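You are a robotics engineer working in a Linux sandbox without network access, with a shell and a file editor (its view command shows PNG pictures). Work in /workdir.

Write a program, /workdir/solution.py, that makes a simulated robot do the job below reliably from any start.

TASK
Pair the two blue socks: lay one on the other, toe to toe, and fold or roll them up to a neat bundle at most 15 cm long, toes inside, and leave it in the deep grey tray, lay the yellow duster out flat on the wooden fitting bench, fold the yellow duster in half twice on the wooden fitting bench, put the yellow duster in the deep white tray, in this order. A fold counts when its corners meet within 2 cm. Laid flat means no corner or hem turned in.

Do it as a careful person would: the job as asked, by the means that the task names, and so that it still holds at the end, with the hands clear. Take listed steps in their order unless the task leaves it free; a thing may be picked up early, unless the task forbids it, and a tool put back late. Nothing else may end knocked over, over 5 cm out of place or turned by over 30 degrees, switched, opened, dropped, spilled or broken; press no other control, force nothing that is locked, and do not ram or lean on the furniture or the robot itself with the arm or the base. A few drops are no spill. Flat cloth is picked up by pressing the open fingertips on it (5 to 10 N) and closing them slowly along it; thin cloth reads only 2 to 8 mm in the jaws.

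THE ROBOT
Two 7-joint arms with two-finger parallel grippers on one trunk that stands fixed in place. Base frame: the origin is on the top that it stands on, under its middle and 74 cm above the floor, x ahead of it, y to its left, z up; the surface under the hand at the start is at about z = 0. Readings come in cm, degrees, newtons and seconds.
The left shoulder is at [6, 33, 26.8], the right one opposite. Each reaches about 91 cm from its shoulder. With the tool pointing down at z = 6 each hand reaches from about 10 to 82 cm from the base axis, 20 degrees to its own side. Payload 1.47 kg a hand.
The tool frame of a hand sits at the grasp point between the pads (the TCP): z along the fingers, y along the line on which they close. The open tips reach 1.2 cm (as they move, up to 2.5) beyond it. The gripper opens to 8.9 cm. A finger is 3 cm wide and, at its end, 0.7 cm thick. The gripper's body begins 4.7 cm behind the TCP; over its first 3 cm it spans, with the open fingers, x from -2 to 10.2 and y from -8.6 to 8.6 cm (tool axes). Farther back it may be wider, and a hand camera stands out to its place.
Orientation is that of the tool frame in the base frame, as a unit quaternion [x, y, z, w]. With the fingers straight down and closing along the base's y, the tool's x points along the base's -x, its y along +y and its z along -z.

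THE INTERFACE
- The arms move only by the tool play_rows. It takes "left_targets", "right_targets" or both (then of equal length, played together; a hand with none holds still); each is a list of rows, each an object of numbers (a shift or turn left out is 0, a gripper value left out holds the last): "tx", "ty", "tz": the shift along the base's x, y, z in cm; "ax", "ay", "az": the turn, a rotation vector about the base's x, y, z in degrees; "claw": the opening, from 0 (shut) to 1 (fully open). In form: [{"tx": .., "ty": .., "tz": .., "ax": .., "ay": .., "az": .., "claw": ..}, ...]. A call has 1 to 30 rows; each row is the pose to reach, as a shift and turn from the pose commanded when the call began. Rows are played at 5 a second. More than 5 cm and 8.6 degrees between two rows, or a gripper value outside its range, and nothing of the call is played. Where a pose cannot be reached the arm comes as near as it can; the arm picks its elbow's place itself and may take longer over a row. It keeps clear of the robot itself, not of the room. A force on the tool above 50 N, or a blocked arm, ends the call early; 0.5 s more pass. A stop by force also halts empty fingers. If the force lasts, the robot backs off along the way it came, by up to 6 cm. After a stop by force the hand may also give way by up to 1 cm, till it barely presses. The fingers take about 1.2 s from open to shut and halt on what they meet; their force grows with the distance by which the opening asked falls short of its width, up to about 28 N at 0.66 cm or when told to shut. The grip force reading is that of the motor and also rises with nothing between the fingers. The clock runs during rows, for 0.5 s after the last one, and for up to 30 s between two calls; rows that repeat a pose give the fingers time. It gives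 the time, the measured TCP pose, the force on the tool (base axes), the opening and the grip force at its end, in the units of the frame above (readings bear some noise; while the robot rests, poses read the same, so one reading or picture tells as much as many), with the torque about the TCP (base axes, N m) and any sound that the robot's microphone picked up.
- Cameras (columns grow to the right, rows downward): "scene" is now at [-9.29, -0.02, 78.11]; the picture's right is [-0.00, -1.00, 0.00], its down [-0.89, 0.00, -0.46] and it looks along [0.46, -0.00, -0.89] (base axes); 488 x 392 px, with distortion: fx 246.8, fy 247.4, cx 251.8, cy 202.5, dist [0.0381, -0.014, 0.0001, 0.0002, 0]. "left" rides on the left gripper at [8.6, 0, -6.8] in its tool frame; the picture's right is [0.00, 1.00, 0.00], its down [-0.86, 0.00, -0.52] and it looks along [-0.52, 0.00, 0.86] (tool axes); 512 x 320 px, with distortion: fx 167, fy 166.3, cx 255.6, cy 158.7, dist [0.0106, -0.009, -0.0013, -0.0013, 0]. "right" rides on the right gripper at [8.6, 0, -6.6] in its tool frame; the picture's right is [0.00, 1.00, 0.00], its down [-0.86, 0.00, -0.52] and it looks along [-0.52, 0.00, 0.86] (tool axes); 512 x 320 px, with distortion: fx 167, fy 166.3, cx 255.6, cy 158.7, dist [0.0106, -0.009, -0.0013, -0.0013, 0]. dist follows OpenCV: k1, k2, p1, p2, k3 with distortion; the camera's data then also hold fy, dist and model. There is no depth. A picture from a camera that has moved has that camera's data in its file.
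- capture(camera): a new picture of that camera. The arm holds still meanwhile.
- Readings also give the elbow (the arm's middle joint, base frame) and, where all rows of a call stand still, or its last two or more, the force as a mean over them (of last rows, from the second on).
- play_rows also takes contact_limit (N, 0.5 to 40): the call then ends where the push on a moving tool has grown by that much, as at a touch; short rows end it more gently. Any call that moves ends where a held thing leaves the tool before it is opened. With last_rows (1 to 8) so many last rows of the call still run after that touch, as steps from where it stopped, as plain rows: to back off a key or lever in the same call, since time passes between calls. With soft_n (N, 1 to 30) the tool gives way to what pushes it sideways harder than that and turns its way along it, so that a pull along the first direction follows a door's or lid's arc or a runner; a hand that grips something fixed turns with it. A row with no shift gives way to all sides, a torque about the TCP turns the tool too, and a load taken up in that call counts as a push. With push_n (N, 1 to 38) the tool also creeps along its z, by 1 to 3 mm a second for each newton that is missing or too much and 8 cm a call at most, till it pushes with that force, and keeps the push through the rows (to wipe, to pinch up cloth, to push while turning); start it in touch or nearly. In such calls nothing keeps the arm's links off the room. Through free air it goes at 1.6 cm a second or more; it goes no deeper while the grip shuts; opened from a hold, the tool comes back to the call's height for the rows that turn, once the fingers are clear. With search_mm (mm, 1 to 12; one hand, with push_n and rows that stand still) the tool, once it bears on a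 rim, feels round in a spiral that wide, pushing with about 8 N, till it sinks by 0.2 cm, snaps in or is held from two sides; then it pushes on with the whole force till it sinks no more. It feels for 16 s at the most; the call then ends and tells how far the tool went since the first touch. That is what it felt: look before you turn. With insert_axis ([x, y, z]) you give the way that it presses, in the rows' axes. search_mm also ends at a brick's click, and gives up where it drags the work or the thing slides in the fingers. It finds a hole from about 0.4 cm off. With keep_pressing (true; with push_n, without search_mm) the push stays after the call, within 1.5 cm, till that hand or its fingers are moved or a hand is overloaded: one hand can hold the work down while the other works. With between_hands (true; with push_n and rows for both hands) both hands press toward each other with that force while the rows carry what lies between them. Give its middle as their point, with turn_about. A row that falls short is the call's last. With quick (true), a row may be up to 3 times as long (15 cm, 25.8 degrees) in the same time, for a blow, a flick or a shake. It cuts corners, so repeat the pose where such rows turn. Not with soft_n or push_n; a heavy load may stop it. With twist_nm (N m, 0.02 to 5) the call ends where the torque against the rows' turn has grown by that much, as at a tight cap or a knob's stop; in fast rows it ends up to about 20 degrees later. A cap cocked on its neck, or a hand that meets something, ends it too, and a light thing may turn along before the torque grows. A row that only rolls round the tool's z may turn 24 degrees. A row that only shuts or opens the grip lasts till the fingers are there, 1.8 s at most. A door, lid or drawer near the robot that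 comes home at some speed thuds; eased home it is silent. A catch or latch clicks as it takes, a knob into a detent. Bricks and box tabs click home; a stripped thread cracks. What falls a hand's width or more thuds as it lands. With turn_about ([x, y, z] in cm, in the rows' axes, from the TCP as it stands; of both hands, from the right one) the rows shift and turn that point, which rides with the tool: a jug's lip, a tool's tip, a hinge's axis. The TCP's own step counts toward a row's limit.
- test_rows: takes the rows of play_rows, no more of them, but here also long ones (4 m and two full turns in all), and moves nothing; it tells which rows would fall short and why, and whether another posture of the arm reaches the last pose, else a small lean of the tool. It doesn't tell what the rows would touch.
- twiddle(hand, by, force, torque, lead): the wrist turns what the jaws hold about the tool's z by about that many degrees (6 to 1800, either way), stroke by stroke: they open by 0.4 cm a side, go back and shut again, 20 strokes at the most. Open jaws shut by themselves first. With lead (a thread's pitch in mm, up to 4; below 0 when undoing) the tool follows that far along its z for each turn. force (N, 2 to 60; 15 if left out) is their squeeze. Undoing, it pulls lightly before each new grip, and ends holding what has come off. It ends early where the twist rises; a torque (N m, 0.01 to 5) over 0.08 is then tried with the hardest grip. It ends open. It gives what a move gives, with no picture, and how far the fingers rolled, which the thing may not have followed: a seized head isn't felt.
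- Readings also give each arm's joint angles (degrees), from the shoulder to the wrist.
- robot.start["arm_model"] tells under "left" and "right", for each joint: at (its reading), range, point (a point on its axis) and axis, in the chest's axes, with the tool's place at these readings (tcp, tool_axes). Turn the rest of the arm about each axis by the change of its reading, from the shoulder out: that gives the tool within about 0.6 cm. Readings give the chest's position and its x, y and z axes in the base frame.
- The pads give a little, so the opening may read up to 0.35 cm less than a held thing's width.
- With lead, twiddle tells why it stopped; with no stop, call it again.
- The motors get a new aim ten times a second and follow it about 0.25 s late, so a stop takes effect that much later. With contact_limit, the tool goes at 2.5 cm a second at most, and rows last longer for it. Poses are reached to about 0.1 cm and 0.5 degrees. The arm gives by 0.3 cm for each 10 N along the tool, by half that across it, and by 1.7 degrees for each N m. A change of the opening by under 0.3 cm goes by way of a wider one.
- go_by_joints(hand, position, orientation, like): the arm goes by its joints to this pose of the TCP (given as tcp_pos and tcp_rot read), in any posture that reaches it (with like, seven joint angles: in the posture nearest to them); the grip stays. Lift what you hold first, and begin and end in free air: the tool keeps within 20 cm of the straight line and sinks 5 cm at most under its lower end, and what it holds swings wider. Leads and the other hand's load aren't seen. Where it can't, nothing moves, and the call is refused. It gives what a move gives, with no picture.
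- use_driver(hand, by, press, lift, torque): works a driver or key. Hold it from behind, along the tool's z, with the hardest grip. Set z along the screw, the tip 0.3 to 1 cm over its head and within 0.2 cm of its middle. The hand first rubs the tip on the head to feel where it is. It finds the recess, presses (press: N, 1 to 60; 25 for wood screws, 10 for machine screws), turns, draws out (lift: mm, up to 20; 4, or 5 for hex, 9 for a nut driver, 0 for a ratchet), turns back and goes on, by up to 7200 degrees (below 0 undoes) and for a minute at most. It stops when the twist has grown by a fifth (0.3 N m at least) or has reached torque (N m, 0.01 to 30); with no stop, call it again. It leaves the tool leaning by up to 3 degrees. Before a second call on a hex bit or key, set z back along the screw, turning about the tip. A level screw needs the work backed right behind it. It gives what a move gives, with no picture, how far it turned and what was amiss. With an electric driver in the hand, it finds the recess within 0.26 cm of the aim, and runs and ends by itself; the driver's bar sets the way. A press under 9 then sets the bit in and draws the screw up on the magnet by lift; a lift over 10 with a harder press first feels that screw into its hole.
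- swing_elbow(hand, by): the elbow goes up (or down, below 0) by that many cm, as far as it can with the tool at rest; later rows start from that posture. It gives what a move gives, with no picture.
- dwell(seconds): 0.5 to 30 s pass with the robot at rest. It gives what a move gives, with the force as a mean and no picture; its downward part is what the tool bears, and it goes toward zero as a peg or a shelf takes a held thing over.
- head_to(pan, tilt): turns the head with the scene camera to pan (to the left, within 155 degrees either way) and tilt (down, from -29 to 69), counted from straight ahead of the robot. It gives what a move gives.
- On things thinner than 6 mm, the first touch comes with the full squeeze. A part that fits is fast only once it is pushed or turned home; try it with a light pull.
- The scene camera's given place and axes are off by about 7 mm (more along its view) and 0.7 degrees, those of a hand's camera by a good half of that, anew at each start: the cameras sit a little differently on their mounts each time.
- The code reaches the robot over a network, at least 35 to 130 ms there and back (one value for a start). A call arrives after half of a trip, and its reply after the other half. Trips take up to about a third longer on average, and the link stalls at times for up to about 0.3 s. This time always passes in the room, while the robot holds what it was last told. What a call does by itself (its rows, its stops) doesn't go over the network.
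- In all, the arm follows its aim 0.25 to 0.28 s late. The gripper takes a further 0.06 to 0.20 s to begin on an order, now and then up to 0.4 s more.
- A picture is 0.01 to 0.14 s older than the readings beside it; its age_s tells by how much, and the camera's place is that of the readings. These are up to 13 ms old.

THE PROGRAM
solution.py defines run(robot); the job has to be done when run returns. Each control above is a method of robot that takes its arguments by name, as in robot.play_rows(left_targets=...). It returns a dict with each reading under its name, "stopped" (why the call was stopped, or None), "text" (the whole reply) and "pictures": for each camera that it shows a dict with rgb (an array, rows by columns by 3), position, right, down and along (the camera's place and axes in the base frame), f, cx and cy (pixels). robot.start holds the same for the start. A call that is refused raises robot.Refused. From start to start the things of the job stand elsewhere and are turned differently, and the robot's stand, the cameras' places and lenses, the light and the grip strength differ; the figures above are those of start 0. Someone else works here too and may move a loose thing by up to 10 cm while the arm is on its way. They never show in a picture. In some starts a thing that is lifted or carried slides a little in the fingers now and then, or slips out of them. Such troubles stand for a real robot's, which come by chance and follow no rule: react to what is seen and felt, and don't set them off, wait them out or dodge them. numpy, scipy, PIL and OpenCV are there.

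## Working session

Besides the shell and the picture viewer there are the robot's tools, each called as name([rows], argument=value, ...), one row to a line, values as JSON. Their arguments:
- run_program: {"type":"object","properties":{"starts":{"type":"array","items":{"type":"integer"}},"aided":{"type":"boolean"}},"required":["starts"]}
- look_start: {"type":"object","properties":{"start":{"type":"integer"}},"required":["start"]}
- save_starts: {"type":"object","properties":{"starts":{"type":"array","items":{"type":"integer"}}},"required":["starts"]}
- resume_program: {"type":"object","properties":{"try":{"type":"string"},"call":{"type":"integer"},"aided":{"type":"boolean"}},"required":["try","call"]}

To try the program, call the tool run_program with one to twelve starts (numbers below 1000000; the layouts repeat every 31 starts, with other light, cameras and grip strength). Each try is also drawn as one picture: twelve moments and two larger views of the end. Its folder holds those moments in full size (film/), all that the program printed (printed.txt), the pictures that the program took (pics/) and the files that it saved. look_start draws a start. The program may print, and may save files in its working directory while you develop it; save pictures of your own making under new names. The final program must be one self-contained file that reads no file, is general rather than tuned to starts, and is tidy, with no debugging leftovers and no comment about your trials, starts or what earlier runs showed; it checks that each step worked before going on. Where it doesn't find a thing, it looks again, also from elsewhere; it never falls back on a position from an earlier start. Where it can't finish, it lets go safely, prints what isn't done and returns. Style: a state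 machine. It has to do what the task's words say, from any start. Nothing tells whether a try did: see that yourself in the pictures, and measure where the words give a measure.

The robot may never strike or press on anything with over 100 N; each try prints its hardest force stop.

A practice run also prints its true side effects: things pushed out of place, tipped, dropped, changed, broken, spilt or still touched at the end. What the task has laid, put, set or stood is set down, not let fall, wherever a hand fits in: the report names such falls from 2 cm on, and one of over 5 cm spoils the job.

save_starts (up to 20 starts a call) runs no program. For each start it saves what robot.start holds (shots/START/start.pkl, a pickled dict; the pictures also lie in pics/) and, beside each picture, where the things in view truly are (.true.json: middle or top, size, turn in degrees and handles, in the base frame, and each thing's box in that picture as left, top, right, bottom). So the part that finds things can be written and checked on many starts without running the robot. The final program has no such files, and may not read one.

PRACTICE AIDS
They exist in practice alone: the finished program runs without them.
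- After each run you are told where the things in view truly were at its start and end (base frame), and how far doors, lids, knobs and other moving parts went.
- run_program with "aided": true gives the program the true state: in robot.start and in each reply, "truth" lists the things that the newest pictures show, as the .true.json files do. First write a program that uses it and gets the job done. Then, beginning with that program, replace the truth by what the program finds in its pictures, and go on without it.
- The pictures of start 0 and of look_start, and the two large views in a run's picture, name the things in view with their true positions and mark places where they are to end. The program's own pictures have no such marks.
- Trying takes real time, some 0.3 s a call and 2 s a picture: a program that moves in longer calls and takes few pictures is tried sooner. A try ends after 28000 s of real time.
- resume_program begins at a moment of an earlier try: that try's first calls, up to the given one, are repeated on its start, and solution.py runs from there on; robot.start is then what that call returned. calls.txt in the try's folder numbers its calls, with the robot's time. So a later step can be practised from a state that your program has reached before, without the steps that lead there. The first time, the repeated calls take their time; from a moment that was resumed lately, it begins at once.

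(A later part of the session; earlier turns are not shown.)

```bash
cd /workdir; cat src/e_job.py src/z_run.py
```

```text
# --------------------------------------------------------------------------------------------
# The job
# --------------------------------------------------------------------------------------------

PANS = (-70.0, 70.0, 0.0)
COLOUR = {"socks": is_blue, "duster": is_yellow}
BUNDLE_LENGTH = 15.0
FLAT_AREA = 760.0           # the least that the duster covers when nothing of it is turned in
SPLAY = (1.145, 1.085)      # the most that it covers, in quarters of its flat area, when its corners meet: on the bench and in the tray
FRESH_STARTS = 3            # how often a badly folded duster is opened again
FRESH_START_TIME = 600.0    # the seconds that have to be left for that
TIME_LIMIT = 1500.0
ATTEMPTS = {"survey": 3, "draw_sock": 5, "lay_out_sock": 4, "stack_socks": 4, "fold_toes": 3, "fold_heels": 3, "stow_socks": 4,
            "drag_duster": 20, "spread_duster": 20, "fold_in_half": 8, "fold_in_quarter": 8, "stow_duster": 8, "peel_duster": 12}
SETBACKS = 15
STEPS = ("pairing the socks", "folding the socks to a bundle", "leaving the bundle in the grey tray", "laying the duster out flat",
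         "folding the duster in half", "folding it in half again", "putting it in the white tray")


class Job:
    """The state machine. Each state returns the next one. The states that act are followed by an
    inspection, which judges from a new picture how far the work has really come."""

    def __init__(self, robot):
        self.arms = Arms(robot)
        self.room = None
        self.inspection = self.survey
        self.done = 0           # how many of the steps have been seen to be done
        self.flaws = []         # what was left short of what is asked
        self.places = {}        # the box round each cloth where it is expected
        self.shapes = []        # the patches of the cloth that was looked at last
        self.sock_area = self.sock_length = None
        self.stack = None
        self.leg = None         # direction from the socks' heels to their cuffs
        self.sites = self.spread = None
        self.doubtful = []      # where the corners were let go by which it has just been laid out
        self.corners = []       # of the duster, to take it by
        self.halving = self.flat_area = None
        self.least_score = -5.0     # of a plan for its folds; below that it is laid out elsewhere
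        self.folds = []         # the direction in which each of its folds went
        self.areas = []         # that it covered after each attempt to open it
        self.fresh_starts = 0

    def time_left(self):
        return TIME_LIMIT - self.arms.reading["time_s"]

    # Finding things ---------------------------------------------------------------------------

    def patches(self, view, name, around, half=45.0):
        return [shape for shape in cloth_in(view, COLOUR[name], around, half=half) if self.room.bench.distance(shape.centre) < 3.0]

    def find(self, name):
        """The patches of a cloth, all of it in view of a hand's camera."""
        place = self.places[name]
        for _ in range(4):
            shapes = self.patches(self.arms.look(replace(place, size=place.size + 5.0)), name, place.centre)
            if not shapes:
                place = self.search(name)
                continue
            outline = np.vstack([shape.outline for shape in shapes])
            place = self.places[name] = Box.around(outline)
            if all(shape.whole for shape in shapes):
                return shapes
            cut = np.vstack([shape.outline[shape.unseen] for shape in shapes])
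            place = Box.around(np.vstack([outline, cut + 8.0 * direction(cut - place.centre)]))
        raise Setback(f"no clear view of the {name}")

    def search(self, name, views=()):
        """Roughly where a cloth is: from the head's pictures, else from a hand that goes over the bench."""
        bench = self.room.bench
        if not views:
            self.arms.travel({})
            views = [self.arms.scene(pan) for pan in PANS]
        tiles = (self.arms.look(Box(bench.centre + unit(bench.angle) * along, bench.angle, np.array([30.0, 50.0])))
                 for along in (45.0, -45.0, 15.0, -15.0))
        for group in chain([views], ([tile] for tile in tiles)):
            outlines = [shape.outline for view in group for shape in self.patches(view, name, bench.centre, 80.0)]
            if outlines:
                return Box.around(np.vstack(outlines))
        raise Setback(f"the {name} cannot be found")

    def find_trays(self, views=()):
        """Looks at the places where the bench has not been seen bare until both trays are found."""
        found, grid = [], Grid(self.room.bench.centre, 80.0, 1.0)
        unseen = Room(self.room.bench).free(grid.points) > 0
        reachable = np.max([self.room.margin(hand, Pose(grid.points, 1.0, heading(grid.points - SHOULDER[hand][:2]),
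                                                        direction(grid.points - SHOULDER[hand][:2]) * lean))
                            for hand in HANDS for lean in (-25.0, 0.0, 25.0)], axis=0) > 0
        for _ in range(10):
            for view in views:
                surfaces = Surfaces(view, grid, 0.0)
                unseen &= ~ndimage.binary_opening(surfaces.wood | surfaces.cloth)
            spot = grid.points.reshape(-1, 2)[(ndimage.distance_transform_edt(unseen) * np.where(reachable, 1.0, 0.3)).argmax()]
            views = [self.arms.look(Box(spot, 0.0, np.full(2, TRAY_SIDE)))]
            unseen &= norm(grid.points - spot) > 3.0
            for whiteness, tray in trays_in(views[0], self.room.bench, spot):
                if norm(tray.centre - spot) < 16.0 and all(norm(tray.centre - known.centre) > 12.0 for _, known in found):
                    found.append((whiteness, tray))
                    unseen &= tray.distance(grid.points) > 1.0
            if len(found) >= 2:
                found.sort(key=lambda entry: entry[0])
                self.room.trays = {"grey": found[0][1], "white": found[-1][1]}
                return
        raise Setback("the trays cannot be found")

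    def find_tray(self, name):
        """Looks at a tray again, which someone may have moved."""
        for _ in range(3):
            old = self.room.trays[name]
            view = self.arms.look(replace(old, size=old.size + 4.0))
            trays = [tray for whiteness, tray in trays_in(view, self.room.bench, old.centre)
                     if norm(tray.centre - old.centre) < 14.0 and whiteness * (1 if name == "white" else -1) > -1.0]
            if not trays:
                self.find_trays()
                continue
            tray = self.room.trays[name] = min(trays, key=lambda tray: norm(tray.centre - old.centre))
            if norm(tray.centre - old.centre) < 3.0:
                return tray
        raise Setback(f"no clear view of the {name} tray")

    def in_tray(self, name):
        return self.find_tray(name).distance(self.shapes[0].outline).max() < 0.8

    # Handling ---------------------------------------------------------------------------------

    def sight(self, name, shape, poses, spots, opening):
        """Brings the hands over poses; returns by how much a close look corrects a spot of the outline for each."""
        self.arms.travel(poses, {hand: opening for hand in poses})
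        shifts = {hand: shift_since(shape, self.arms.picture(hand), COLOUR[name], spots[hand]) for hand in poses}
        if any(shift is None for shift in shifts.values()):
            raise Setback(f"the {name} moved")
        return shifts

    def sight_targets(self, poses, spots, opening):
        """The same for the spots on which a fold is to land, which stay as they are if the hands cannot get over them."""
        with suppress(NoWay):
            return self.sight("duster", self.shapes[0], poses, spots, opening)
        return {hand: np.zeros(2) for hand in poses}

    def sight_corner(self, hand, turn, corner):
        """The same for one corner of the folded duster. Its layers may stand up, so the camera is brought right over it."""
        turns = turn + np.arange(-90.0, 91.0, 15.0)
        poses = Pose(corner - unit(turns) * CAMERA_IN_TOOL[0], CLEAR, turns)
        pose = poses.at(np.argmax(np.minimum(self.room.margin(hand, poses, alone=True), 0.5) - np.abs(turns - turn) / 200))
        return self.sight_targets({hand: pose}, {hand: corner}, HALVED.opening)[hand]

    def reach_for(self, name, shape, grips, opening):
        """Brings the hands over their grips; returns the grips as corrected by a close look."""
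        shifts = self.sight(name, shape, grips, {hand: grip.xy for hand, grip in grips.items()}, opening)
        return {hand: grip.shifted(shifts[hand]) for hand, grip in grips.items()}

    def take(self, name, shape, grips, opening, top=1.0, press=PRESS):
        grips = self.reach_for(name, shape, grips, opening)
        self.arms.pinch(grips, top, press)
        return grips

    def take_edge(self, name, flap, hand, grip, inward):
        self.arms.scoop(self.reach_for(name, self.shapes[0], {hand: grip}, flap.opening), inward, flap)

    def trail(self, hand, path):
        """Takes a pinched sock along a hanging path and lets it go."""
        for part, step in ((path[:4], 3.5), (path[4:5], 2.0), (path[5:], 2.5)):
            self.arms.glide({hand: part}, step)
            self.arms.check_hold([hand])
        self.arms.let_go([hand], TOE_JAWS)

    def carry_over(self, hand, flap, goal):
        self.arms.glide({hand: fold_path(self.arms.pose(hand), goal, flap.height, flap.lean)}, 2.0)
        self.arms.check_hold([hand])

    def fold_socks(self, flap, edge, inward, place):
        """Takes the socks by an edge and lays it over to a place."""
        _, hand, grip, goal = plan_flap(self.room, flap, edge, inward, place)
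        self.take_edge("socks", flap, hand, grip, inward)
        self.carry_over(hand, flap, goal)
        self.arms.open_from(hand, inward, flap.jaws)
        pose = self.arms.pose(hand)
        back = -pose.axes()[2] * 4.0
        self.arms.glide({hand: [pose.shifted(back[:2], back[2]), replace(pose.shifted(back[:2], 9.0), lean=np.zeros(2))]}, 2.0)

    def stow(self, name, flap, inward, tray_name):
        """Takes a folded cloth by an edge and lays it in a tray; returns the angle by which it was turned."""
        size, tray = self.shapes[0].extent(inward), self.room.trays[tray_name]
        hanging = flap.hanging(size[0])
        _, hand, grip, side = plan_stow(self.room, flap, self.shapes[0].end(-inward), inward, tray_scores(self.room, tray, flap, size))
        self.take_edge(name, flap, hand, grip, inward)
        upright = replace(self.arms.pose(hand), lean=np.zeros(2))
        lifted, over_rims = replace(upright.shifted(inward * 0.7 * (hanging - 3.0)), z=hanging + 3.5), hanging + TRAY_HEIGHT + 4.0
        self.arms.glide({hand: [upright.shifted(inward * 0.3, 2.0), lifted, replace(lifted, z=over_rims)]}, 1.5)
        for _ in range(3):
            _, place, lying = plan_place(self.room, hand, tray, flap, size, side)
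            path = lay_path(place, lying, hanging)
            self.arms.travel({hand: replace(path[0], z=over_rims)})
            self.arms.check_hold([hand])
            if not tray_gone(self.arms.picture(hand), tray):
                self.places[name] = tray
                self.arms.glide({hand: path}, 1.2)
                self.arms.glide({hand: [place.shifted(lying * flap.slack)]}, 0.5)
                self.arms.open_from(hand, lying, flap.jaws)
                self.arms.glide({hand: [self.arms.pose(hand).shifted(up=up) for up in (4.0, 10.0)]}, 2.0)
                return heading(lying) - heading(inward)
            tray = self.find_tray(tray_name)
        raise Setback(f"the {tray_name} tray is not where it was seen")

    def put_down(self):
        """Sets whatever the hands hold down on the bench, and lets go."""
        shut = [hand for hand in HANDS if self.arms.holds(hand)]
        holding = [hand for hand in shut if self.arms.width(hand) > EMPTY]
        with suppress(Setback):
            if len(holding) == 1 and self.arms.pose(holding[0]).z > CLEAR:
                pose = self.arms.pose(holding[0])
                self.arms.travel({holding[0]: plan_rest(self.room, holding[0], pose.xy, pose.z)})
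        with suppress(Setback):
            if holding:
                self.arms.feel({hand: self.room.within_reach(hand, replace(self.arms.pose(hand), z=1.5)) for hand in holding}, 0.5, 4.0)
        with suppress(Setback):
            if shut:
                self.arms.let_go(shut, 4.5)

    # States: the survey and the socks ---------------------------------------------------------

    def survey(self):
        views = [self.arms.scene(pan) for pan in PANS]
        bench = bench_in(views)
        if bench is None:
            raise Setback("the bench cannot be found")
        self.room = self.arms.room = Room(bench)
        for view in views:
            view.balance(bench)
        self.arms.travel({})
        self.places = {name: self.search(name, views) for name in COLOUR}
        self.find_trays(views)
        return self.inspect_socks

    def inspect_socks(self):
        self.inspection = self.inspect_socks
        self.shapes = self.find("socks")
        singles = (self.shapes if len(self.shapes) > 1 else self.shapes[0].cut_at_notches())[:2]
        area, length = sum(shape.area for shape in self.shapes), self.shapes[0].box.size[0]
        if self.stack is None:
            self.sock_area, self.sock_length = area / 2, max(single.box.size[0] for single in singles)
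        if len(self.shapes) > 1 or area > 1.25 * self.sock_area or length > self.sock_length + 3.0:
            self.done = 0
            if len(singles) < 2 or any(single.area < 0.8 * self.sock_area or single.box.size[0] < 0.85 * self.sock_length for single in singles):
                return self.lay_out_sock
            self.stack = plan_stack(self.room, [Sock(single) for single in singles])
            return self.draw_sock if self.stack.cramped(self.room) else self.stack_socks
        self.done = 1
        if length > 0.8 * self.sock_length:
            return self.fold_toes
        stowed = length < TRAY_SIDE and self.in_tray("grey")
        if length > BUNDLE_LENGTH + 2.0 and not stowed:
            return self.fold_heels
        self.done = 2
        if not stowed:
            return self.stow_socks
        if length > BUNDLE_LENGTH + 0.5:
            self.flaws.append(f"the socks' bundle is {length:.0f} cm long")
        self.done = 3
        return self.inspect_duster

    def draw_sock(self):
        """Draws a sock's toe away from a tray, so that the hand fits in."""
        sock, lean, other = self.stack.cramped(self.room)[0]
        hand, grip, shift = plan_draw(self.room, sock, lean, other)
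        grip = self.take("socks", sock.shape, {hand: grip}, TOE_JAWS)[hand]
        self.arms.glide({hand: [grip.shifted(up=1.5), grip.shifted(shift, 1.5), grip.shifted(shift, 0.8)]}, 1.2)
        self.arms.let_go([hand], TOE_JAWS + 1.0)
        return self.inspect_socks

    def lay_out_sock(self):
        """Takes a sock that lies crumpled or askew by its farthest end, and lays it out beside the other again."""
        if self.stack is None:
            raise Setback("the two socks cannot be told apart")
        distance = self.stack.lower.shape.distance
        shape = max(self.shapes, key=lambda shape: distance(shape.outline).max())
        end = shape.outline[distance(shape.outline).argmax()]
        inward = direction(shape.points[norm(shape.points - end) < 7.0].mean(axis=0) - end)
        hand, grip, path = plan_lay_out(self.room, end, inward, self.stack.upper)
        self.take("socks", shape, {hand: grip}, TOE_JAWS, 2.5)
        self.places["socks"] = Box.around(np.vstack([self.stack.upper.shape.outline, self.stack.lower.shape.outline]))
        self.trail(hand, path)
        return self.inspect_socks

    def stack_socks(self):
        plan = self.stack
        grip = self.take("socks", plan.upper.shape, {plan.hand: plan.grip}, TOE_JAWS)[plan.hand]
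        self.leg = plan.lower.leg
        self.trail(plan.hand, plan.path(grip))
        self.places["socks"] = plan.lower.shape.box
        return self.inspect_socks

    def fold_toes(self):
        pair = Sock(self.shapes[0], self.leg)
        self.leg = pair.leg
        place = pair.cuff - pair.leg * TOES_SHORT + left_of(pair.leg) * pair.heel_side * TOES_ASIDE
        inward = direction(place - pair.toe)
        self.fold_socks(TOES, pair.toe, inward, place)
        self.places["socks"] = Box((pair.bend + pair.cuff) / 2, heading(pair.leg), np.array([24.0, 12.0]))
        return self.inspect_socks

    def fold_heels(self):
        shape = self.shapes[0]
        leg = self.leg = unit(wrap(shape.box.angle, heading(self.leg), 180.0))
        self.fold_socks(HEELS, shape.end(-leg), leg, shape.end(leg))
        return self.inspect_socks

    def stow_socks(self):
        self.leg = turned(self.leg, self.stow("socks", BUNDLE, self.leg, "grey"))
        return self.inspect_socks

    # States: the duster -----------------------------------------------------------------------

    def inspect_duster(self):
        self.inspection = self.inspect_duster
        self.shapes = self.find("duster")
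        shape = self.shapes[0]
        self.corners = square_corners(shape)
        if self.corners and shape.area > FLAT_AREA and shape.box.size[1] > 0.9 * shape.box.size[0]:
            self.done, self.folds, self.areas, self.flat_area = 4, [], [], shape.area
            score, self.halving = plan_halving(self.room, [corner.xy for corner in self.corners])
            if score > self.least_score:
                return self.fold_in_half
            self.least_score -= 5.0
        stowed = int(len(self.folds) == 2 and shape.area < TRAY_SIDE ** 2 and self.in_tray("white"))
        if len(self.folds) == 2 and self.fold_counts(shape, 1):
            self.folds.pop()
        splayed = len(self.folds) == 2 and shape.area > SPLAY[stowed] * self.flat_area / 4
        if self.folds and (not splayed and self.fold_counts(shape, len(self.folds)) or self.accept(shape)):
            self.done = 4 + len(self.folds) + stowed
            return None if stowed else self.stow_duster if len(self.folds) == 2 else self.fold_in_quarter
        self.done = 3
        self.corners = shape.corners()
        self.areas.append(shape.area)
        stuck = len(self.areas) > 3 and max(self.areas[-3:]) < 1.05 * max(self.areas[:-3])
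        if self.folds or stuck or self.room.trays["white"].distance(shape.centre) < 0:
            return self.peel_duster
        self.sites = self.sites or Sites(self.room)
        self.spread = plan_spread(self.room, self.sites, shape, self.corners, self.doubtful)
        return self.spread_duster if self.spread else self.drag_duster

    def fold_counts(self, shape, folds):
        """Whether the duster's outline is that of so many good folds, whose bulge and skew add a little to it."""
        over = unit(wrap(shape.box.angle, heading(self.folds[0]), 90.0))
        expected = self.halving.half.size[::-1] / [1, folds] + [0.5 * folds, 1.5]
        return np.abs(shape.extent(over) - expected).max() < 1.5 and shape.area > 0.86 * shape.box.size.prod()

    def accept(self, shape):
        """When no fresh start is left, a fold that is out is noted and kept."""
        if self.fresh_starts < FRESH_STARTS and self.time_left() > FRESH_START_TIME or shape.area > 1.3 * self.flat_area / 2 ** len(self.folds):
            return False
        self.flaws.append("the duster's corners may be more than 2 cm apart")
        return True

    def peel_duster(self):
        """Opens a doubled duster: lifts its top layer alone, from a little inside a corner."""
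        shape = self.shapes[0]
        corners = [corner for corner in self.corners if all((corner.xy - shape.centre) @ over > 0 for over in self.folds)] or self.corners
        self.fresh_starts += bool(self.folds)
        self.folds, self.areas = [], []
        self.pull([replace(corner, xy=corner.xy + corner.inward * PEEL_INSET) for corner in corners], 4.0, PEEL_PRESS, PEEL_HEIGHT)
        return self.inspect_duster

    def drag_duster(self):
        """Pulls the duster along by a corner, which opens it and shows its other corners."""
        self.pull(self.corners, 2.0, PRESS, 6.0)
        return self.inspect_duster

    def pull(self, corners, top, press, height):
        plans = [(plan_drag(self.room, corner), corner) for corner in corners]
        _, hand, grip, end = best((score + 8 * corner.quality() - 8 * (corner.quality() < 0.02), *plan) for (score, *plan), corner in plans)
        grip = self.take("duster", self.shapes[0], {hand: grip}, CORNER_JAWS, top, press)[hand]
        length, way = norm(end.xy - grip.xy), direction(end.xy - grip.xy)
        self.doubtful = []
        self.places["duster"] = Box(end.xy - 14.0 * way, heading(way), np.array([34.0, 26.0]))
        pull = [replace(end, xy=grip.xy + way * along, z=height) for along in (10.0, max(length - 0.8 * height, 11.0))]
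        self.arms.glide({hand: [grip.shifted(up=height / 2), *pull, end]}, 3.5)
        self.arms.let_go([hand], CORNER_JAWS + 0.5)

    def spread_duster(self):
        """Holds the duster up by two corners, draws its hem taut and trails it onto the bench."""
        plan = self.spread
        grips = self.take("duster", self.shapes[0], plan.grips, CORNER_JAWS, 1.5)
        self.places["duster"] = Box(plan.centre, heading(plan.ahead), np.full(2, SIDE))
        self.arms.glide(plan.carry(grips), 3.5)
        self.arms.check_hold(HANDS)
        self.arms.feel({hand: self.room.within_reach(hand, pose) for hand, pose in plan.hanging(SIDE + 4.0).items()}, 0.2, 2.5)
        gap = norm(self.arms.pose("left").xy - self.arms.pose("right").xy) - 0.4
        self.arms.glide({hand: [pose] for hand, pose in plan.hanging(gap).items()}, 2.5)
        self.arms.glide(plan.lay(gap), 2.5)
        self.doubtful = [pose.xy for pose in self.arms.poses().values()]
        self.arms.let_go(HANDS, CORNER_JAWS + 0.5)
        return self.inspect_duster

    def fold_in_half(self):
        shape, plan = self.shapes[0], self.halving
        above = {hand: replace(grip, xy=plan.goals[hand]) for hand, grip in plan.grips.items()}
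        shifts = self.sight_targets(above, plan.targets, FLAT.opening)
        self.arms.scoop(self.reach_for("duster", shape, plan.grips, FLAT.opening), plan.over, FLAT)
        self.folds, self.places["duster"] = [plan.over], plan.half
        paths = {hand: fold_path(self.arms.pose(hand), plan.goals[hand] + shifts[hand], FLAT.height) for hand in HANDS}
        slack = {hand: -0.3 * SIGN[hand] * unit(plan.half.angle) for hand in HANDS}
        self.arms.glide({hand: [pose.shifted(slack[hand]) for pose in path[:-1]] + path[-1:] for hand, path in paths.items()}, 2.5)
        self.arms.let_go(HANDS, FLAT.jaws)
        return self.inspect_duster

    def fold_in_quarter(self):
        """Takes both layers by the middle of an end, and aims so that the loose corners there land on the other two."""
        shape, (hem, depth) = self.shapes[0], self.halving.half.size
        over = unit(wrap(shape.box.angle, heading(self.halving.second), 180.0))
        over = direction(np.subtract(*(shape.tip(end, square_to(over, self.folds[0])) for end in (over, -over))))
        hems = square_to(over, self.folds[0])
        target, source = (shape.tip(end, hems) for end in (over, -over))
        aside, swerve = -hems * (depth / 2 + 1.0), SWERVE[bool(2 * depth > hem)] @ [over, hems]
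        _, hand, grip, goal = plan_flap(self.room, HALVED, source + aside, over, target + aside + swerve)
        shifts = [self.sight_corner(hand, grip.turn, corner) for corner in (target, source)]
        shift = self.sight("duster", shape, {hand: grip}, {hand: source}, HALVED.opening)[hand]
        self.arms.scoop({hand: grip.shifted(over * (shift @ over) + hems * (shifts[1] @ hems))}, over, HALVED)
        self.folds = [hems, over]
        self.places["duster"] = Box(shape.centre + 7.0 * over, shape.box.angle, np.full(2, SIDE / 2))
        self.carry_over(hand, HALVED, goal + shifts[0])
        self.arms.unroll(hand, over)
        return self.inspect_duster

    def stow_duster(self):
        """Takes it by its four corners, which cannot shift in the jaws."""
        inward = -unit(wrap(self.shapes[0].box.angle + 45.0, heading(sum(self.folds)), 90.0))
        angle = self.stow("duster", QUARTERED, inward, "white")
        self.folds = [turned(over, angle) for over in self.folds]
        return self.inspect_duster


def run(robot):
    job = Job(robot)
    state, attempts, setbacks = job.survey, Counter(), []
    while state:
        name = state.__name__
        attempts[name] += 1
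        if name in ATTEMPTS and (attempts[name] > ATTEMPTS[name] or job.time_left() < 0) or len(setbacks) > SETBACKS:
            print(f"Giving up at {name}." + (f" Last setback: {setbacks[-1]}." if setbacks else ""))
            break
        try:
            state = state()
            job.arms.leeway = 0.0
        except (Setback, ValueError) as setback:
            setbacks.append(setback)
            if isinstance(setback, NoWay) and state == job.inspection:
                job.arms.leeway = min(job.arms.leeway + 1.0, 3.0)
            job.put_down()
            state = job.inspection
    undone = [*STEPS[job.done:], *dict.fromkeys(job.flaws)]
    print("Not done: " + "; ".join(undone) + "." if undone else "The job is done.")
```

```bash
cd /workdir; ls runs/051_start1017 runs/051_start1017/*/ | head -80; head -14 runs/051_start1017/calls.txt; cat dev/build.sh; ls dev
```

```text
runs/051_start1017:
calls.txt
film
film.png
pics
printed.txt
solution.py

runs/051_start1017/film/:
00_0s.png
01_4s.png
02_13s.png
03_13s.png
04_18s.png
05_30s.png
06_42s.png
07_47s.png
08_54s.png
09_62s.png
10_73s.png
11_78s.png

runs/051_start1017/pics/:
000_left.json
000_left.png
000_right.json
000_right.png
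000_scene.json
000_scene.png
002_scene.json
002_scene.png
004_scene.json
004_scene.png
006_scene.json
006_scene.png
010_scene.json
010_scene.png
012_scene.json
012_scene.png
014_scene.json
014_scene.png
019_right.json
019_right.png
034_scene.json
034_scene.png
036_scene.json
036_scene.png
038_scene.json
038_scene.png
044_right.json
044_right.png
1 1.6 s head_to
2 1.7 s capture
3 4.4 s head_to
4 4.5 s capture
5 6.4 s head_to
6 6.4 s capture
7 10.9 s go_by_joints
8 12.9 s head_to
9 12.9 s capture
10 15.6 s head_to
11 15.7 s capture
12 17.6 s head_to
13 17.7 s capture
14 20.9 s go_by_joints
#!/bin/bash
cd /workdir; cat src/[a-z]_*.py "$@" > solution.py; python -m py_compile solution.py && wc -l solution.py
base.py
budget.py
build.sh
calib.pkl
calib_fit.py
cam.py
clean_041.py
clean_047.py
clean_051.py
d1.py
d2.py
dec.npy
drive.py
e1.py
e10.py
e11.py
e12.py
e13.py
e14.py
e15.py
e16.py
e17.py
e18.py
e19.py
e2.py
e20.py
e21.py
e22.py
e23.py
e24.py
e25.py
e26.py
e27.py
e28.py
e3.py
e4.py
e5.py
e6.py
e7.py
e8.py
e9.py
fake.py
folds.py
folds2.py
folds3.py
folds4.py
folds5.py
hooks.py
kin.py
lab.py
lay.py
lays.py
lc.sh
lg.sh
ll.sh
mkrooms.py
pat.py
pin.py
plan.txt
queue.txt
rep.py
rooms.json
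rr.sh
sheet.py
stages.py
steps.py
stows.py
sub.py
t1.py
t_areas.py
t_block.py
t_boot.py
t_cal.py
t_cal2.py
t_close.py
t_dec.py
t_dec2.py
t_dry.py
t_exp.py
t_f1.py
t_f1r.py
t_f2.py
t_f2r.py
t_false.py
t_first.py
t_flat.py
t_h.py
t_home.py
t_hub.py
t_ik.py
t_kin.py
t_l5.py
t_mount.py
t_opt.py
t_parts.py
t_place.py
t_plan.py
t_q.py
t_replay.py
t_sc.py
t_shelf.py
t_shelf2.py
t_spread.py
t_st.py
t_swivel.py
t_toes.py
t_tray.py
t_x.py
t_xs.py
tail.py
v_all.py
v_arm.py
v_c2.py
v_corner.py
v_end.py
v_fin.py
v_lays.py
v_look.py
v_peek.py
v_q.py
v_raw.py
v_seq.py
v_sites.py
v_socks.py
v_u.py
v_x.py
v_zmax.py
v_zoom.py
```

View /workdir/runs/051_start1017/film.png

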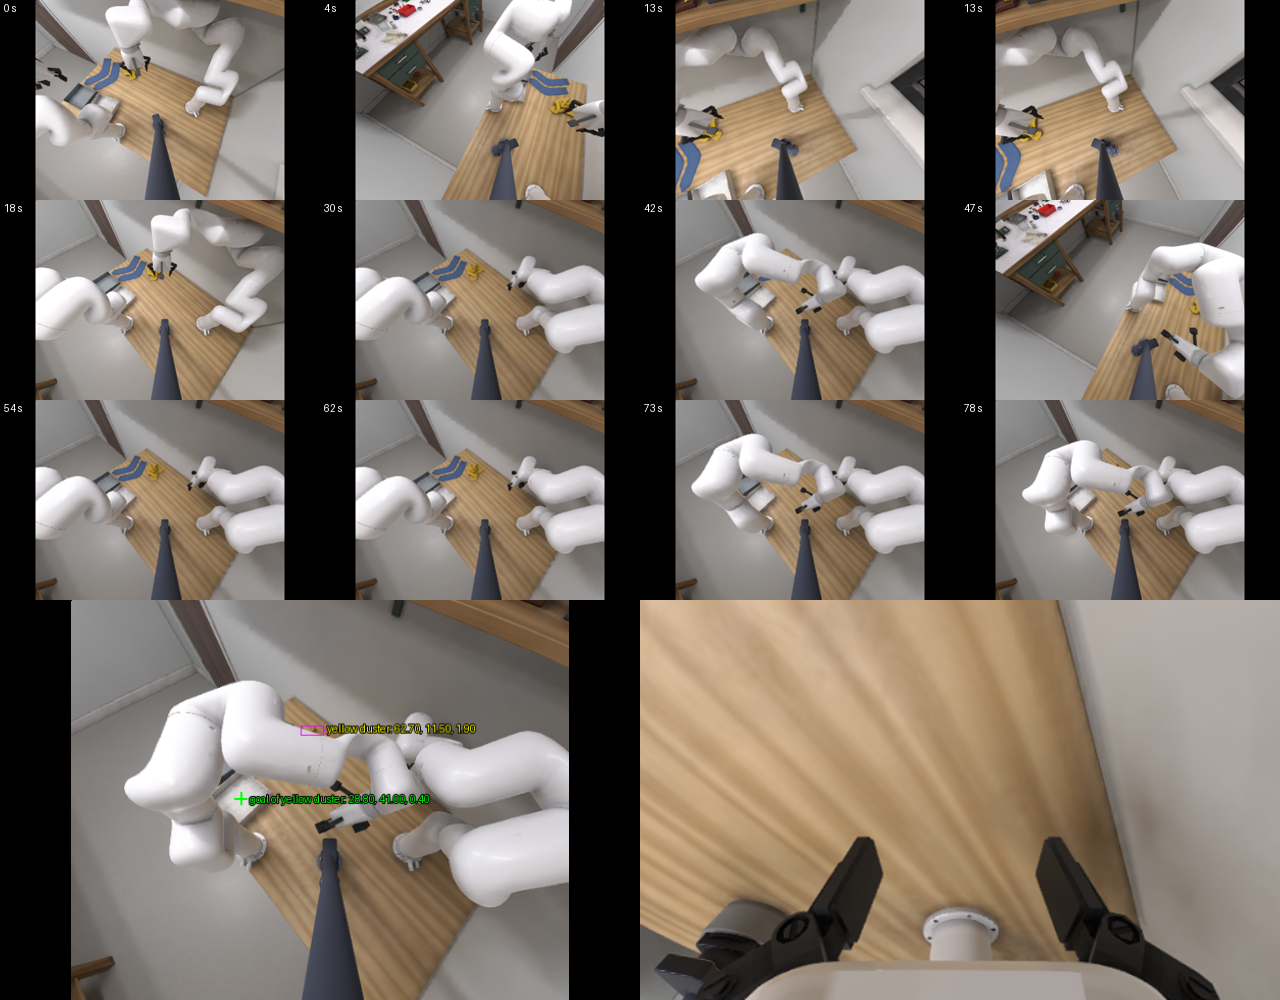

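```bash
cd /workdir; cat src/a_geometry.py | sed -n 150,551p
```

```text
    def rotation(self):
        tilt = Rotation.from_rotvec([self.lean[1], -self.lean[0], 0.0], degrees=True)
        return tilt * Rotation.from_euler("yz", [180.0, self.turn - 180.0], degrees=True)

    def axes(self):
        """The directions of the camera side, of the jaws' closing and of the fingers. The fields may be arrays."""
        way, (cos, sin) = direction(self.lean), np.moveaxis(unit(norm(self.lean)), -1, 0)
        level = [raised(v + way * (dot(v, way) * (cos - 1))[..., None], dot(v, way) * sin) for v in (unit(self.turn), unit(self.turn + 90))]
        return *level, raised(way * sin[..., None], -cos)

    def gripper(self, opening):
        """Points on the outside of the fingers and on the lower edges of the gripper's body."""
        back = np.arange(0.0, 7.1, 0.7)
        out = np.minimum(opening / 2 + FINGER_END + 0.53 * back, 8.6)
        points = [(x, side * y, -b) for x in (-1.5, 1.5) for side in (-1, 1) for y, b in zip(out, back)]
        points += [(x, y, -4.7 - finger_length(opening)) for x in np.linspace(-2.0, 10.2, 6) for y in (-3.5, 0.0, 3.5)]
        return raised(self.xy, self.z)[..., None, :] + np.array(points) @ np.stack(np.broadcast_arrays(*self.axes()), -2)

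    def tcp(self, opening):
        return raised(self.xy, self.z) - finger_length(opening) * self.axes()[2]

    def toward(self, other, share):
        return Pose(self.xy + (other.xy - self.xy) * share, self.z + (other.z - self.z) * share,
                    self.turn + (other.turn - self.turn) * share, self.lean + (other.lean - self.lean) * share)

    def at(self, index):
        """One pose or several out of a pose whose fields are arrays."""
        shape = np.broadcast_shapes(self.xy.shape[:-1], np.shape(self.z), np.shape(self.turn), self.lean.shape[:-1])
        xy, lean = (np.broadcast_to(v, shape + (2,))[index] for v in (self.xy, self.lean))
        z, turn, swivel = (np.broadcast_to(v, shape)[index] for v in (self.z, self.turn, self.swivel))
        return Pose(xy, z, turn, lean, swivel)

    def roll(self, hand):
        """Roughly how far the hand is turned from having its camera side away from the shoulder."""
        return self.turn - heading(self.xy - SHOULDER[hand][:2])

    def shifted(self, by=(0.0, 0.0), up=0.0):
        return replace(self, xy=self.xy + by, z=self.z + up)

    @staticmethod
    def stacked(poses):
        return Pose(*(np.array([getattr(pose, name) for pose in poses]) for name in ("xy", "z", "turn", "lean")))

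    @staticmethod
    def of_tool(tcp, rotation, opening):
        fingers = rotation.apply([0.0, 0.0, 1.0])
        lean = direction(fingers[:2]) * np.degrees(np.arccos(np.clip(-fingers[2], -1, 1)))
        upright = Rotation.from_rotvec([-lean[1], lean[0], 0.0], degrees=True) * rotation
        tip = tcp + fingers * finger_length(opening)
        return Pose(tip[:2], float(tip[2]), heading(upright.apply([1.0, 0.0, 0.0])), lean)


@dataclass
class Box:
    """A rectangle on the bench."""
    centre: np.ndarray
    angle: float
    size: np.ndarray

    def local(self, xy):
        return turned(xy - self.centre, -self.angle)

    def distance(self, xy):
        """How far points are outside it; below zero inside."""
        beyond = np.abs(self.local(xy)) - self.size / 2
        return norm(np.maximum(beyond, 0.0)) + np.minimum(beyond.max(axis=-1), 0.0)

    def corners(self):
        return self.centre + turned(np.array([[1, 1], [-1, 1], [-1, -1], [1, -1]]) * self.size / 2, self.angle)

    @staticmethod
    def around(points):
        """The least rectangle round points, with its long side first."""
        centre, size, angle = cv2.minAreaRect(np.asarray(points, np.float32))
        return Box(np.array(centre), angle + 90 * (size[0] < size[1]), np.array(sorted(size, reverse=True)))


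class Balls:
    """Balls that cover something. Their centres may have leading axes, for many places at once."""

    def __init__(self, centres, radii):
        self.centres, self.radii = np.asarray(centres, float), np.asarray(radii, float)

    def gap(self, other):
        apart = norm(self.centres[..., :, None, :] - other.centres[..., None, :, :])
        return (apart - self.radii[:, None] - other.radii).min(axis=(-1, -2))


class Arm(Balls):
    """An arm in one posture or many. It is given by the directions of its upper arm, of the elbow's
    hinge, of its forearm and from the wrist joint to the flange, and by the tool's axes."""
    RADII = np.array([8.8, 6.7, 6.5, 5.0, 6.0, 5.5, 10.5, 7.5, 4.5, 5.0, 5.0])
    RIDGE_RADII = np.array([6.0, 6.0, 5.2, 5.0, 5.0, 5.5, 5.0])
    HAND = slice(-3, None)

    def __init__(self, hand, upper, hinge, fore, offset, tool):
        self.hand, self.upper, self.hinge, self.fore, self.offset, self.tool = hand, upper, hinge, fore, offset, tool
        camera, across, fingers = tool
        elbow = self.elbow = SHOULDER[hand] + UPPER_ARM[0] * upper + UPPER_ARM[1] * normal(hinge, upper)
        wrist = self.wrist = elbow + FOREARM[0] * fore + FOREARM[1] * normal(hinge, fore)
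        flange = self.flange = wrist + WRIST_OFFSET * offset
        self.tip = flange + HAND_LENGTH * fingers
        body, hub, tube = self.tip - 9.5 * fingers, elbow - 9.0 * hinge, wrist - 24.3 * fore
        parts = [SHOULDER[hand] + 15.5 * upper, elbow - 8.0 * hinge, elbow + 1.5 * hinge, *(wrist - back * fore for back in (28.0, 21.0, 11.0)),
                 wrist, flange, body + 8.6 * camera, body + 3.0 * across, body - 3.0 * across]
        ridge = [*(hub + (tube - hub) * share for share in (0.4, 0.7, 1.0)), wrist - 16.0 * fore, wrist - 8.0 * fore, wrist, flange]
        super().__init__(np.stack(np.broadcast_arrays(*parts), -2), self.RADII)
        self.ridge = Balls(np.stack(np.broadcast_arrays(*ridge), -2), self.RIDGE_RADII)     # a closer fit of its highest parts
        self.limits = np.inf        # how far it is from the ends of its reach

    @staticmethod
    def at_joints(hand, joints):
        x, y, z = np.eye(3)
        links = []
        for number, angle in enumerate(np.moveaxis(joints, -1, 0)):
            if number % 2:
                z, x = mixed(z, x, angle), mixed(x, z, -angle)
            else:
                x, y = mixed(x, y, -SIGN[hand] * angle), mixed(y, x, SIGN[hand] * angle)
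            links.append((x, y, z))
        arm = Arm(hand, links[2][2], links[3][1], links[3][2], -links[5][0], (-x, -y, z))
        arm.joint_axes = [y if number % 2 else -SIGN[hand] * z for number, (_, y, z) in enumerate(links)]
        return arm

    @staticmethod
    def at_pose(hand, pose, swivel):
        """The arm whose elbow is swung from straight up to the left by an angle."""
        tool = pose.axes()
        flange = raised(pose.xy, pose.z) - HAND_LENGTH * tool[2] - SHOULDER[hand]
        knuckle = normal(UP, flange)
        for _ in range(3):
            offset = direction(normal(tool[2], knuckle))
            wrist = flange - WRIST_OFFSET * offset
            span, line = norm(wrist), direction(wrist)
            left = direction(normal(UP, line))
            hinge = mixed(left, normal(left, line), swivel)
            rise, fall = (np.degrees(np.arccos(np.clip((a ** 2 + span ** 2 - b ** 2) / (2 * a * span), -1, 1)))
                          for a, b in permutations([norm(UPPER_ARM), norm(FOREARM)]))
            upper, fore = (mixed(line, normal(line, hinge), angle) for angle in (heading(UPPER_ARM) + rise, heading(FOREARM) - fall))
            knuckle = normal(fore, tool[2])
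            knuckle = knuckle * dot(knuckle, hinge)[..., None] + 0.02 * hinge
        arm = Arm(hand, upper, hinge, fore, offset, tool)
        roll = wrap(angle_about(tool[2], tool[0], offset), pose.roll(hand))
        arm.limits = np.min(np.broadcast_arrays(span - WRIST_SPAN[0], WRIST_SPAN[1] - span, (ROLL_LIMIT - np.abs(roll)) / 3,
                                                dot(wrist[..., :2], direction(flange[..., :2])) - 3.0), axis=0)
        return arm

    def swivel(self):
        line = direction(self.wrist - SHOULDER[self.hand])
        return angle_about(line, self.hinge, normal(UP, line))

    def joints(self):
        """The two sets of joint angles for it, with the shoulder bent forward and backward."""
        sign, (camera, _, fingers) = -SIGN[self.hand], self.tool
        knuckle, sets = normal(self.offset, fingers), []
        for way in (1, -1):
            pivot = direction(normal(UP, self.upper)) * way
            turns = ((sign * UP, np.array([0.0, 1.0, 0.0]), pivot), (pivot, UP, self.upper), (sign * self.upper, pivot, self.hinge),
                     (self.hinge, self.upper, self.fore), (sign * self.fore, self.hinge, knuckle), (knuckle, self.fore, fingers),
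                     (sign * fingers, self.offset, camera))
            sets.append(np.stack([angle_about(*turn) for turn in turns], -1))
        return wrap(np.array(sets), JOINT_RANGE.mean(axis=0))

    def pose(self, opening):
        return Pose.of_tool(self.tip - finger_length(0.0) * self.tool[2], Rotation.from_matrix(self.tool).inv(), opening)


def in_range(joints):
    """By how many degrees postures are within the joints' ranges."""
    return np.minimum(joints - JOINT_RANGE[0], JOINT_RANGE[1] - joints).min(axis=-1)


def follow(hand, joints, poses, opening):
    """The joint angles at which an arm passes poses when it moves its joints as little as it can."""
    def least_step(jacobian, error):
        return np.degrees(jacobian @ np.linalg.solve(jacobian.T @ jacobian + 1e-4 * np.eye(6), error))

    passed = []
    for pose in poses:
        tcp, rotation = pose.tcp(opening), pose.rotation()
        for _ in range(2):
            arm = Arm.at_joints(hand, joints)
            now, axes = arm.tip - finger_length(0.0) * arm.tool[2], np.array(arm.joint_axes)
            levers = now - np.array([SHOULDER[hand]] * 3 + [arm.elbow, arm.wrist, arm.wrist, arm.flange])
            jacobian = np.hstack([normal(axes, levers) / 100, axes])
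            error = np.r_[(tcp - now) / 100, (rotation * Rotation.from_matrix(arm.tool)).as_rotvec()]
            step = least_step(jacobian, error)
            stuck = np.clip(joints + step, *JOINT_RANGE) != joints + step
            joints = np.clip(joints + (least_step(jacobian * ~stuck[:, None], error) if stuck.any() else step), *JOINT_RANGE)
        passed.append(joints)
    return np.array(passed)


class Room:
    """The bench, the walls that may stand along it, the trays on it, and how the arms best keep clear of these."""

    def __init__(self, bench):
        self.bench = bench
        self.trays = {}
        normals = unit(bench.angle + np.arange(4) * 90.0)
        offsets = normals @ bench.centre + np.tile(bench.size / 2, 2)
        back = 1 if offsets[1] > offsets[3] else 3
        right_end = 0 if normals[0, 1] < normals[2, 1] else 2
        self.wall_normals = normals[[back, right_end]]
        self.wall_offsets = np.maximum(offsets[[back, right_end]], self.wall_normals @ SHOULDER["right"][:2] + Arm.RADII[0] + 0.7)
        self.swivel = {hand: self.best_swivel(hand) for hand in HANDS}
        self.home = {hand: self.aside(hand) for hand in HANDS}
        self.idle = {hand: self.arm(hand, self.home[hand]) for hand in HANDS}

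    def best_swivel(self, hand):
        """An elbow that would stand under the shelf is kept swung away from the wall, and any other straight up."""
        under_shelf = self.wall_offsets[0] - SHOULDER[hand][:2] @ self.wall_normals[0] < SHELF_DEPTH + 15.0
        return -SWIVEL * np.sign(self.wall_normals[0, 1]) * under_shelf

    def arm(self, hand, pose):
        return Arm.at_pose(hand, pose, self.swivel[hand] + pose.swivel)

    def aside(self, hand, box=None, other=None):
        """Where an idle hand waits: far to its own side, and clear of a box at which the other arm looks."""
        bearing, reach, swivel = (v.ravel() for v in np.meshgrid(SIGN[hand] * np.arange(-45.0, 61.0, 5.0), np.arange(29.0, 62.0, 2.0), (0.0, SWIVEL)))
        poses = Pose(SHOULDER[hand][:2] + reach[:, None] * unit(bearing), CLEAR, bearing, swivel=swivel)
        arm = self.arm(hand, poses)
        score = SIGN[hand] * poses.xy[:, 1] - reach - swivel / 3 + 30 * np.minimum(self.clearance(arm), 1.0)
        if box:
            score += 8 * np.minimum(box.distance(poses.xy), 10.0) + 30 * np.minimum(arm.gap(other), 3.0)
        return poses.at(score.argmax())

    def off_trays(self, xy):
        return np.min([tray.distance(xy) for tray in self.trays.values()], axis=0) if self.trays else np.inf

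    def off_obstacles(self, xy):
        """How far points of the bench top are from the trays and the robot's own feet."""
        feet = [norm(xy - foot[:2]) - 7.5 for foot in (*SHOULDER.values(), np.zeros(2))]
        return np.minimum(np.min(feet, axis=0), self.off_trays(xy))

    def free(self, xy):
        """How far points are inside the clear part of the bench top."""
        return np.minimum(-self.bench.distance(xy), self.off_obstacles(xy))

    def off_walls(self, arm):
        """How far each part of an arm is from the walls and the shelf. The narrow room under the shelf counts double."""
        gaps = self.wall_offsets - arm.centres[..., :2] @ self.wall_normals.T - arm.radii[:, None]
        before = self.wall_offsets[0] - SHELF_DEPTH - arm.ridge.centres[..., :2] @ self.wall_normals[0]
        under = SHELF_HEIGHT - arm.ridge.centres[..., 2]
        off_shelf = np.hypot(np.maximum(before, 0.0), np.maximum(under, 0.0)) + np.minimum(np.maximum(before, under), 0.0) - arm.ridge.radii
        return np.concatenate([np.minimum(gaps[..., 0], gaps[..., 1]), 2 * off_shelf], axis=-1)

    def off_housing(self, hand, joints):
        """By how many degrees postures keep the shoulder's housing from turning against a wall."""
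        near = self.wall_offsets - self.wall_normals @ SHOULDER[hand][:2] < SHOULDER_BULK + 2.0
        return np.where(near, np.abs(wrap(joints[..., :1] + 90.0 - heading(self.wall_normals))) - HOUSING_ANGLE, np.inf).min(axis=-1)

    def off_rims(self, pose, opening):
        """How far the gripper is from the walls of the trays, with both fingers inside or both outside them."""
        points = pose.gripper(opening)
        over = points[..., 2] - TRAY_HEIGHT
        asides = (tray.distance(points[..., :2]) * np.sign(tray.distance(pose.xy))[..., None] for tray in self.trays.values())
        return np.min([np.where(over > 0, np.hypot(aside, over), aside).min(axis=-1) for aside in asides], axis=0) - 0.5

    def off_robot(self, arm):
        """How far an arm is from the robot's fixed parts."""
        xy = arm.centres[..., :2]
        off_bases = [(norm(xy - base[:2]) - ARM_BASE - arm.radii)[..., Arm.HAND].min(axis=-1) for base in SHOULDER.values()]
        off_shoulder = arm.gap(Balls([SHOULDER[OTHER[arm.hand]]], [SHOULDER_BULK]))
        return np.min([(norm(xy) - MAST - arm.radii).min(axis=-1), off_shoulder, *off_bases], axis=0)

    def clearance(self, arm):
        """The room, in cm, that an arm has left to its own limits, the robot and the walls."""
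        return np.minimum(arm.limits, np.minimum(self.off_walls(arm).min(axis=-1), self.off_robot(arm)))

    def margin(self, hand, pose, alone=False):
        """An arm's clearance at poses, and when it works alone also that to the other arm at home."""
        arm = self.arm(hand, pose)
        return np.minimum(self.clearance(arm), arm.gap(self.idle[OTHER[hand]])) if alone else self.clearance(arm)

    def leaning(self, hand, pose, alone=False):
        """The least extra lean, away from the shoulder or toward it, that brings poses within
        reach, and the margin that they have with it."""
        margin = np.array(self.margin(hand, pose))
        lean, short = np.array(pose.at(...).lean), margin < 0
        if short.any():
            tight, extras = pose.at(short), np.r_[0.0, np.outer((5, 10, 15, 20, 26, 32, 38, 45), (1, -1)).ravel()][:, None]
            leans = tight.lean + extras[..., None] * direction(tight.xy - SHOULDER[hand][:2])
            margins = self.margin(hand, replace(tight, lean=leans))
            pick = np.argmax(np.minimum(margins, 0.0) + (margins >= 0) - np.abs(extras) / 50 - 99 * (norm(leans) > 55), axis=0), range(short.sum())
            lean[short], margin[short] = leans[pick], margins[pick]
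        return lean, self.margin(hand, replace(pose, lean=lean), alone) if alone else margin

    def within_reach(self, hand, pose):
        return replace(pose, lean=self.leaning(hand, pose)[0])

    def eased(self, hand, rows):
        """Rows of poses with a smoothly changing extra lean where they would be out of reach."""
        poses = Pose.stacked(rows)
        if self.margin(hand, poses).min() >= 0:
            return rows
        extras = np.arange(-60.0, 61.0, 5.0)
        leans = poses.lean[:, None] + extras[:, None] * direction(poses.xy - SHOULDER[hand][:2])[:, None]
        margins = self.margin(hand, Pose(poses.xy[:, None], poses.z[:, None], poses.turn[:, None], leans))
        costs = 10 * np.maximum(0.3 - margins, 0.0) + np.abs(extras) / 100 + np.maximum(norm(leans) - 55.0, 0.0)
        change = np.abs(extras[:, None] - extras)
        change = np.where(change <= 10, change ** 2 / 500, np.inf)
        total, origins = np.where(extras == 0, 0.0, np.inf), []
        for cost in costs:
            origins.append((total + change).argmin(axis=1))
            total = (total + change).min(axis=1) + cost
        picks = [(total + np.abs(extras) / 10).argmin()]
        for origin in origins[:0:-1]:
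            picks.append(origin[picks[-1]])
        return [replace(row, lean=lean[pick]) for row, lean, pick in zip(rows, leans, picks[::-1])]

    def rows(self, starts, paths, step):
        """The rows that take the hands along paths, leaning where they have to."""
        leant = {hand: self.within_reach(hand, Pose.stacked(path)) for hand, path in paths.items()}
        rows = in_rows(starts, {hand: map(leant[hand].at, range(len(path))) for hand, path in paths.items()}, step)
        return in_rows(starts, {hand: self.eased(hand, rows[hand]) for hand in rows}, 4.8, 8.3)

    def ease_of(self, starts, paths):
        """How well one hand or both can follow paths: zero at best, and far below where they cannot."""
        rows = {hand: Pose.stacked(rows) for hand, rows in self.rows(starts, paths, 4.0).items()}
        scores = [6 * min(self.margin(hand, poses, alone=len(rows) == 1).min(), 0.0) - norm(poses.lean).max() / 30 for hand, poses in rows.items()]
        if len(rows) == 2:
            scores.append(self.apart(rows).min() - 2.0)
        return min(scores)

    def apart(self, poses):
        """The gap between the two arms at their poses."""
        return self.arm("left", poses["left"]).gap(self.arm("right", poses["right"]))

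    def postures(self, hand, pose, opening):
        """The sets of joint angles with which an arm takes a pose."""
        sets = self.arm(hand, pose).joints()
        play = np.minimum(in_range(sets), self.off_housing(hand, sets))
        return np.array([follow(hand, joints, [pose], opening)[0] for joints in sets[play >= min(play.max(), 4.0)]])

    def cramp(self, hand, starts, ends, other):
        """How cramped moves by the joints are: near zero for a short one through free air."""
        arm = Arm.at_joints(hand, sweep(starts, ends))
        first, last = arm.tip[..., :1, :], arm.tip[..., -1:, :]
        bow, gaps = norm(arm.tip - sweep(first[..., 0, :], last[..., 0, :])), arm.gap(other)
        sag = np.maximum(np.minimum(first, last)[..., 2] - 3.0, CLEAR - 2.0) - arm.tip[..., 2]
        others = np.stack([1.0 - self.off_robot(arm), 2.5 - gaps, (8.0 - gaps) / 30, (bow - 16.0) / 2, sag], -1)
        lacks = np.maximum(np.concatenate([1.0 - self.off_walls(arm), others], -1), 0.0)
        beyond_ends = np.maximum(lacks - sweep(lacks[..., 0, :], lacks[..., -1, :]), 0.0)
        return (beyond_ends + lacks / 4).sum(axis=(-1, -2)) + np.abs(ends - starts).max(axis=-1) / 400

    def stops(self, hand, z, roll):
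        """Roomy postures by way of which an arm may travel."""
        bearings = SIGN[hand] * np.arange(-90.0, 61.0, 15.0)
        bearing, reach, swivel = (v.ravel() for v in np.meshgrid(bearings, np.arange(29.0, 70.0, 8.0), (-30.0, 0.0, 30.0)))
        arm = Arm.at_pose(hand, Pose(SHOULDER[hand][:2] + reach[:, None] * unit(bearing), z, bearing + roll), swivel)
        sets = arm.joints()
        return sets[(self.clearance(arm) > 0.5) & (np.minimum(in_range(sets), self.off_housing(hand, sets)) > 4.0)]

    def route(self, hand, start, ends, other):
        """The least cramped way from a posture to one of several, direct or with one or two stops: its cramp and its postures."""
        backward = 0.5 * (ends[:, 1] < 0) * (self.swivel[hand] != 0)        # from there the elbow would rise on the way out
        direct = self.cramp(hand, start, ends, other) + backward
        ways = [(direct.min(), [ends[direct.argmin()]])]
        if direct.min() > 2 * STOP:
            z = max(Arm.at_joints(hand, np.array([start, ends[0]])).tip[:, 2].min(), CLEAR)
            stops = self.stops(hand, z, np.clip(SIGN[hand] * (start[6] + ends[0, 6]) / 2, -140.0, 140.0))
            out, onward = self.cramp(hand, start, stops, other) + STOP, self.cramp(hand, stops[:, None], ends, other) + backward
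            end, onward = ends[onward.argmin(axis=1)], onward.min(axis=1)
            ways += [(out[i] + onward[i], [stops[i], end[i]]) for i in np.argsort(out + onward)[:1]]
            if min(cramp for cramp, _ in ways) > 4 * STOP:
                i, j = (v.ravel() for v in np.meshgrid(np.argsort(out)[:16], np.argsort(onward)[:16]))
                total = out[i] + self.cramp(hand, stops[i], stops[j], other) + STOP + onward[j]
                ways += [(total[k], [stops[i[k]], stops[j[k]], end[j[k]]]) for k in np.argsort(total)[:1]]
        return min(ways, key=lambda way: way[0])


def sweep(start, end):
    """Evenly spaced steps from start to end, along a new axis before the last."""
    return start[..., None, :] + (end - start)[..., None, :] * np.linspace(0.0, 1.0, 15)[:, None]


def in_rows(starts, paths, step, most_swing=7.8):
    """Paths cut into rows of step cm at most, so that both hands pass their poses together."""
    rows = {hand: [] for hand in paths}
    for goals in zip(*paths.values()):
        goals, count = dict(zip(paths, goals)), 1
        for hand, goal in goals.items():
            swing = np.hypot(goal.turn - starts[hand].turn, norm(goal.lean - starts[hand].lean))
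            way = norm(goal.tcp(0.0) - starts[hand].tcp(0.0))
            count = max(count, int(np.ceil(way / step)), int(np.ceil(swing / most_swing)))
        for hand, goal in goals.items():
            rows[hand] += [starts[hand].toward(goal, k / count) for k in range(1, count + 1)]
        starts = goals
    return rows


def unwound(hand, pose):
    """The same pose with its turn counted so that the wrist is not rolled past its stop."""
    return replace(pose, turn=pose.turn + wrap(pose.roll(hand)) - pose.roll(hand))


def by_finger(xy, z, side, turn, tilt, opening):
    """The pose that has the finger on one side at a place, and higher than the other by a tilt."""
    cos, sin = unit(tilt)
    return Pose(xy - side * cos * opening / 2, z - sin * opening / 2, turn, side * tilt)
```

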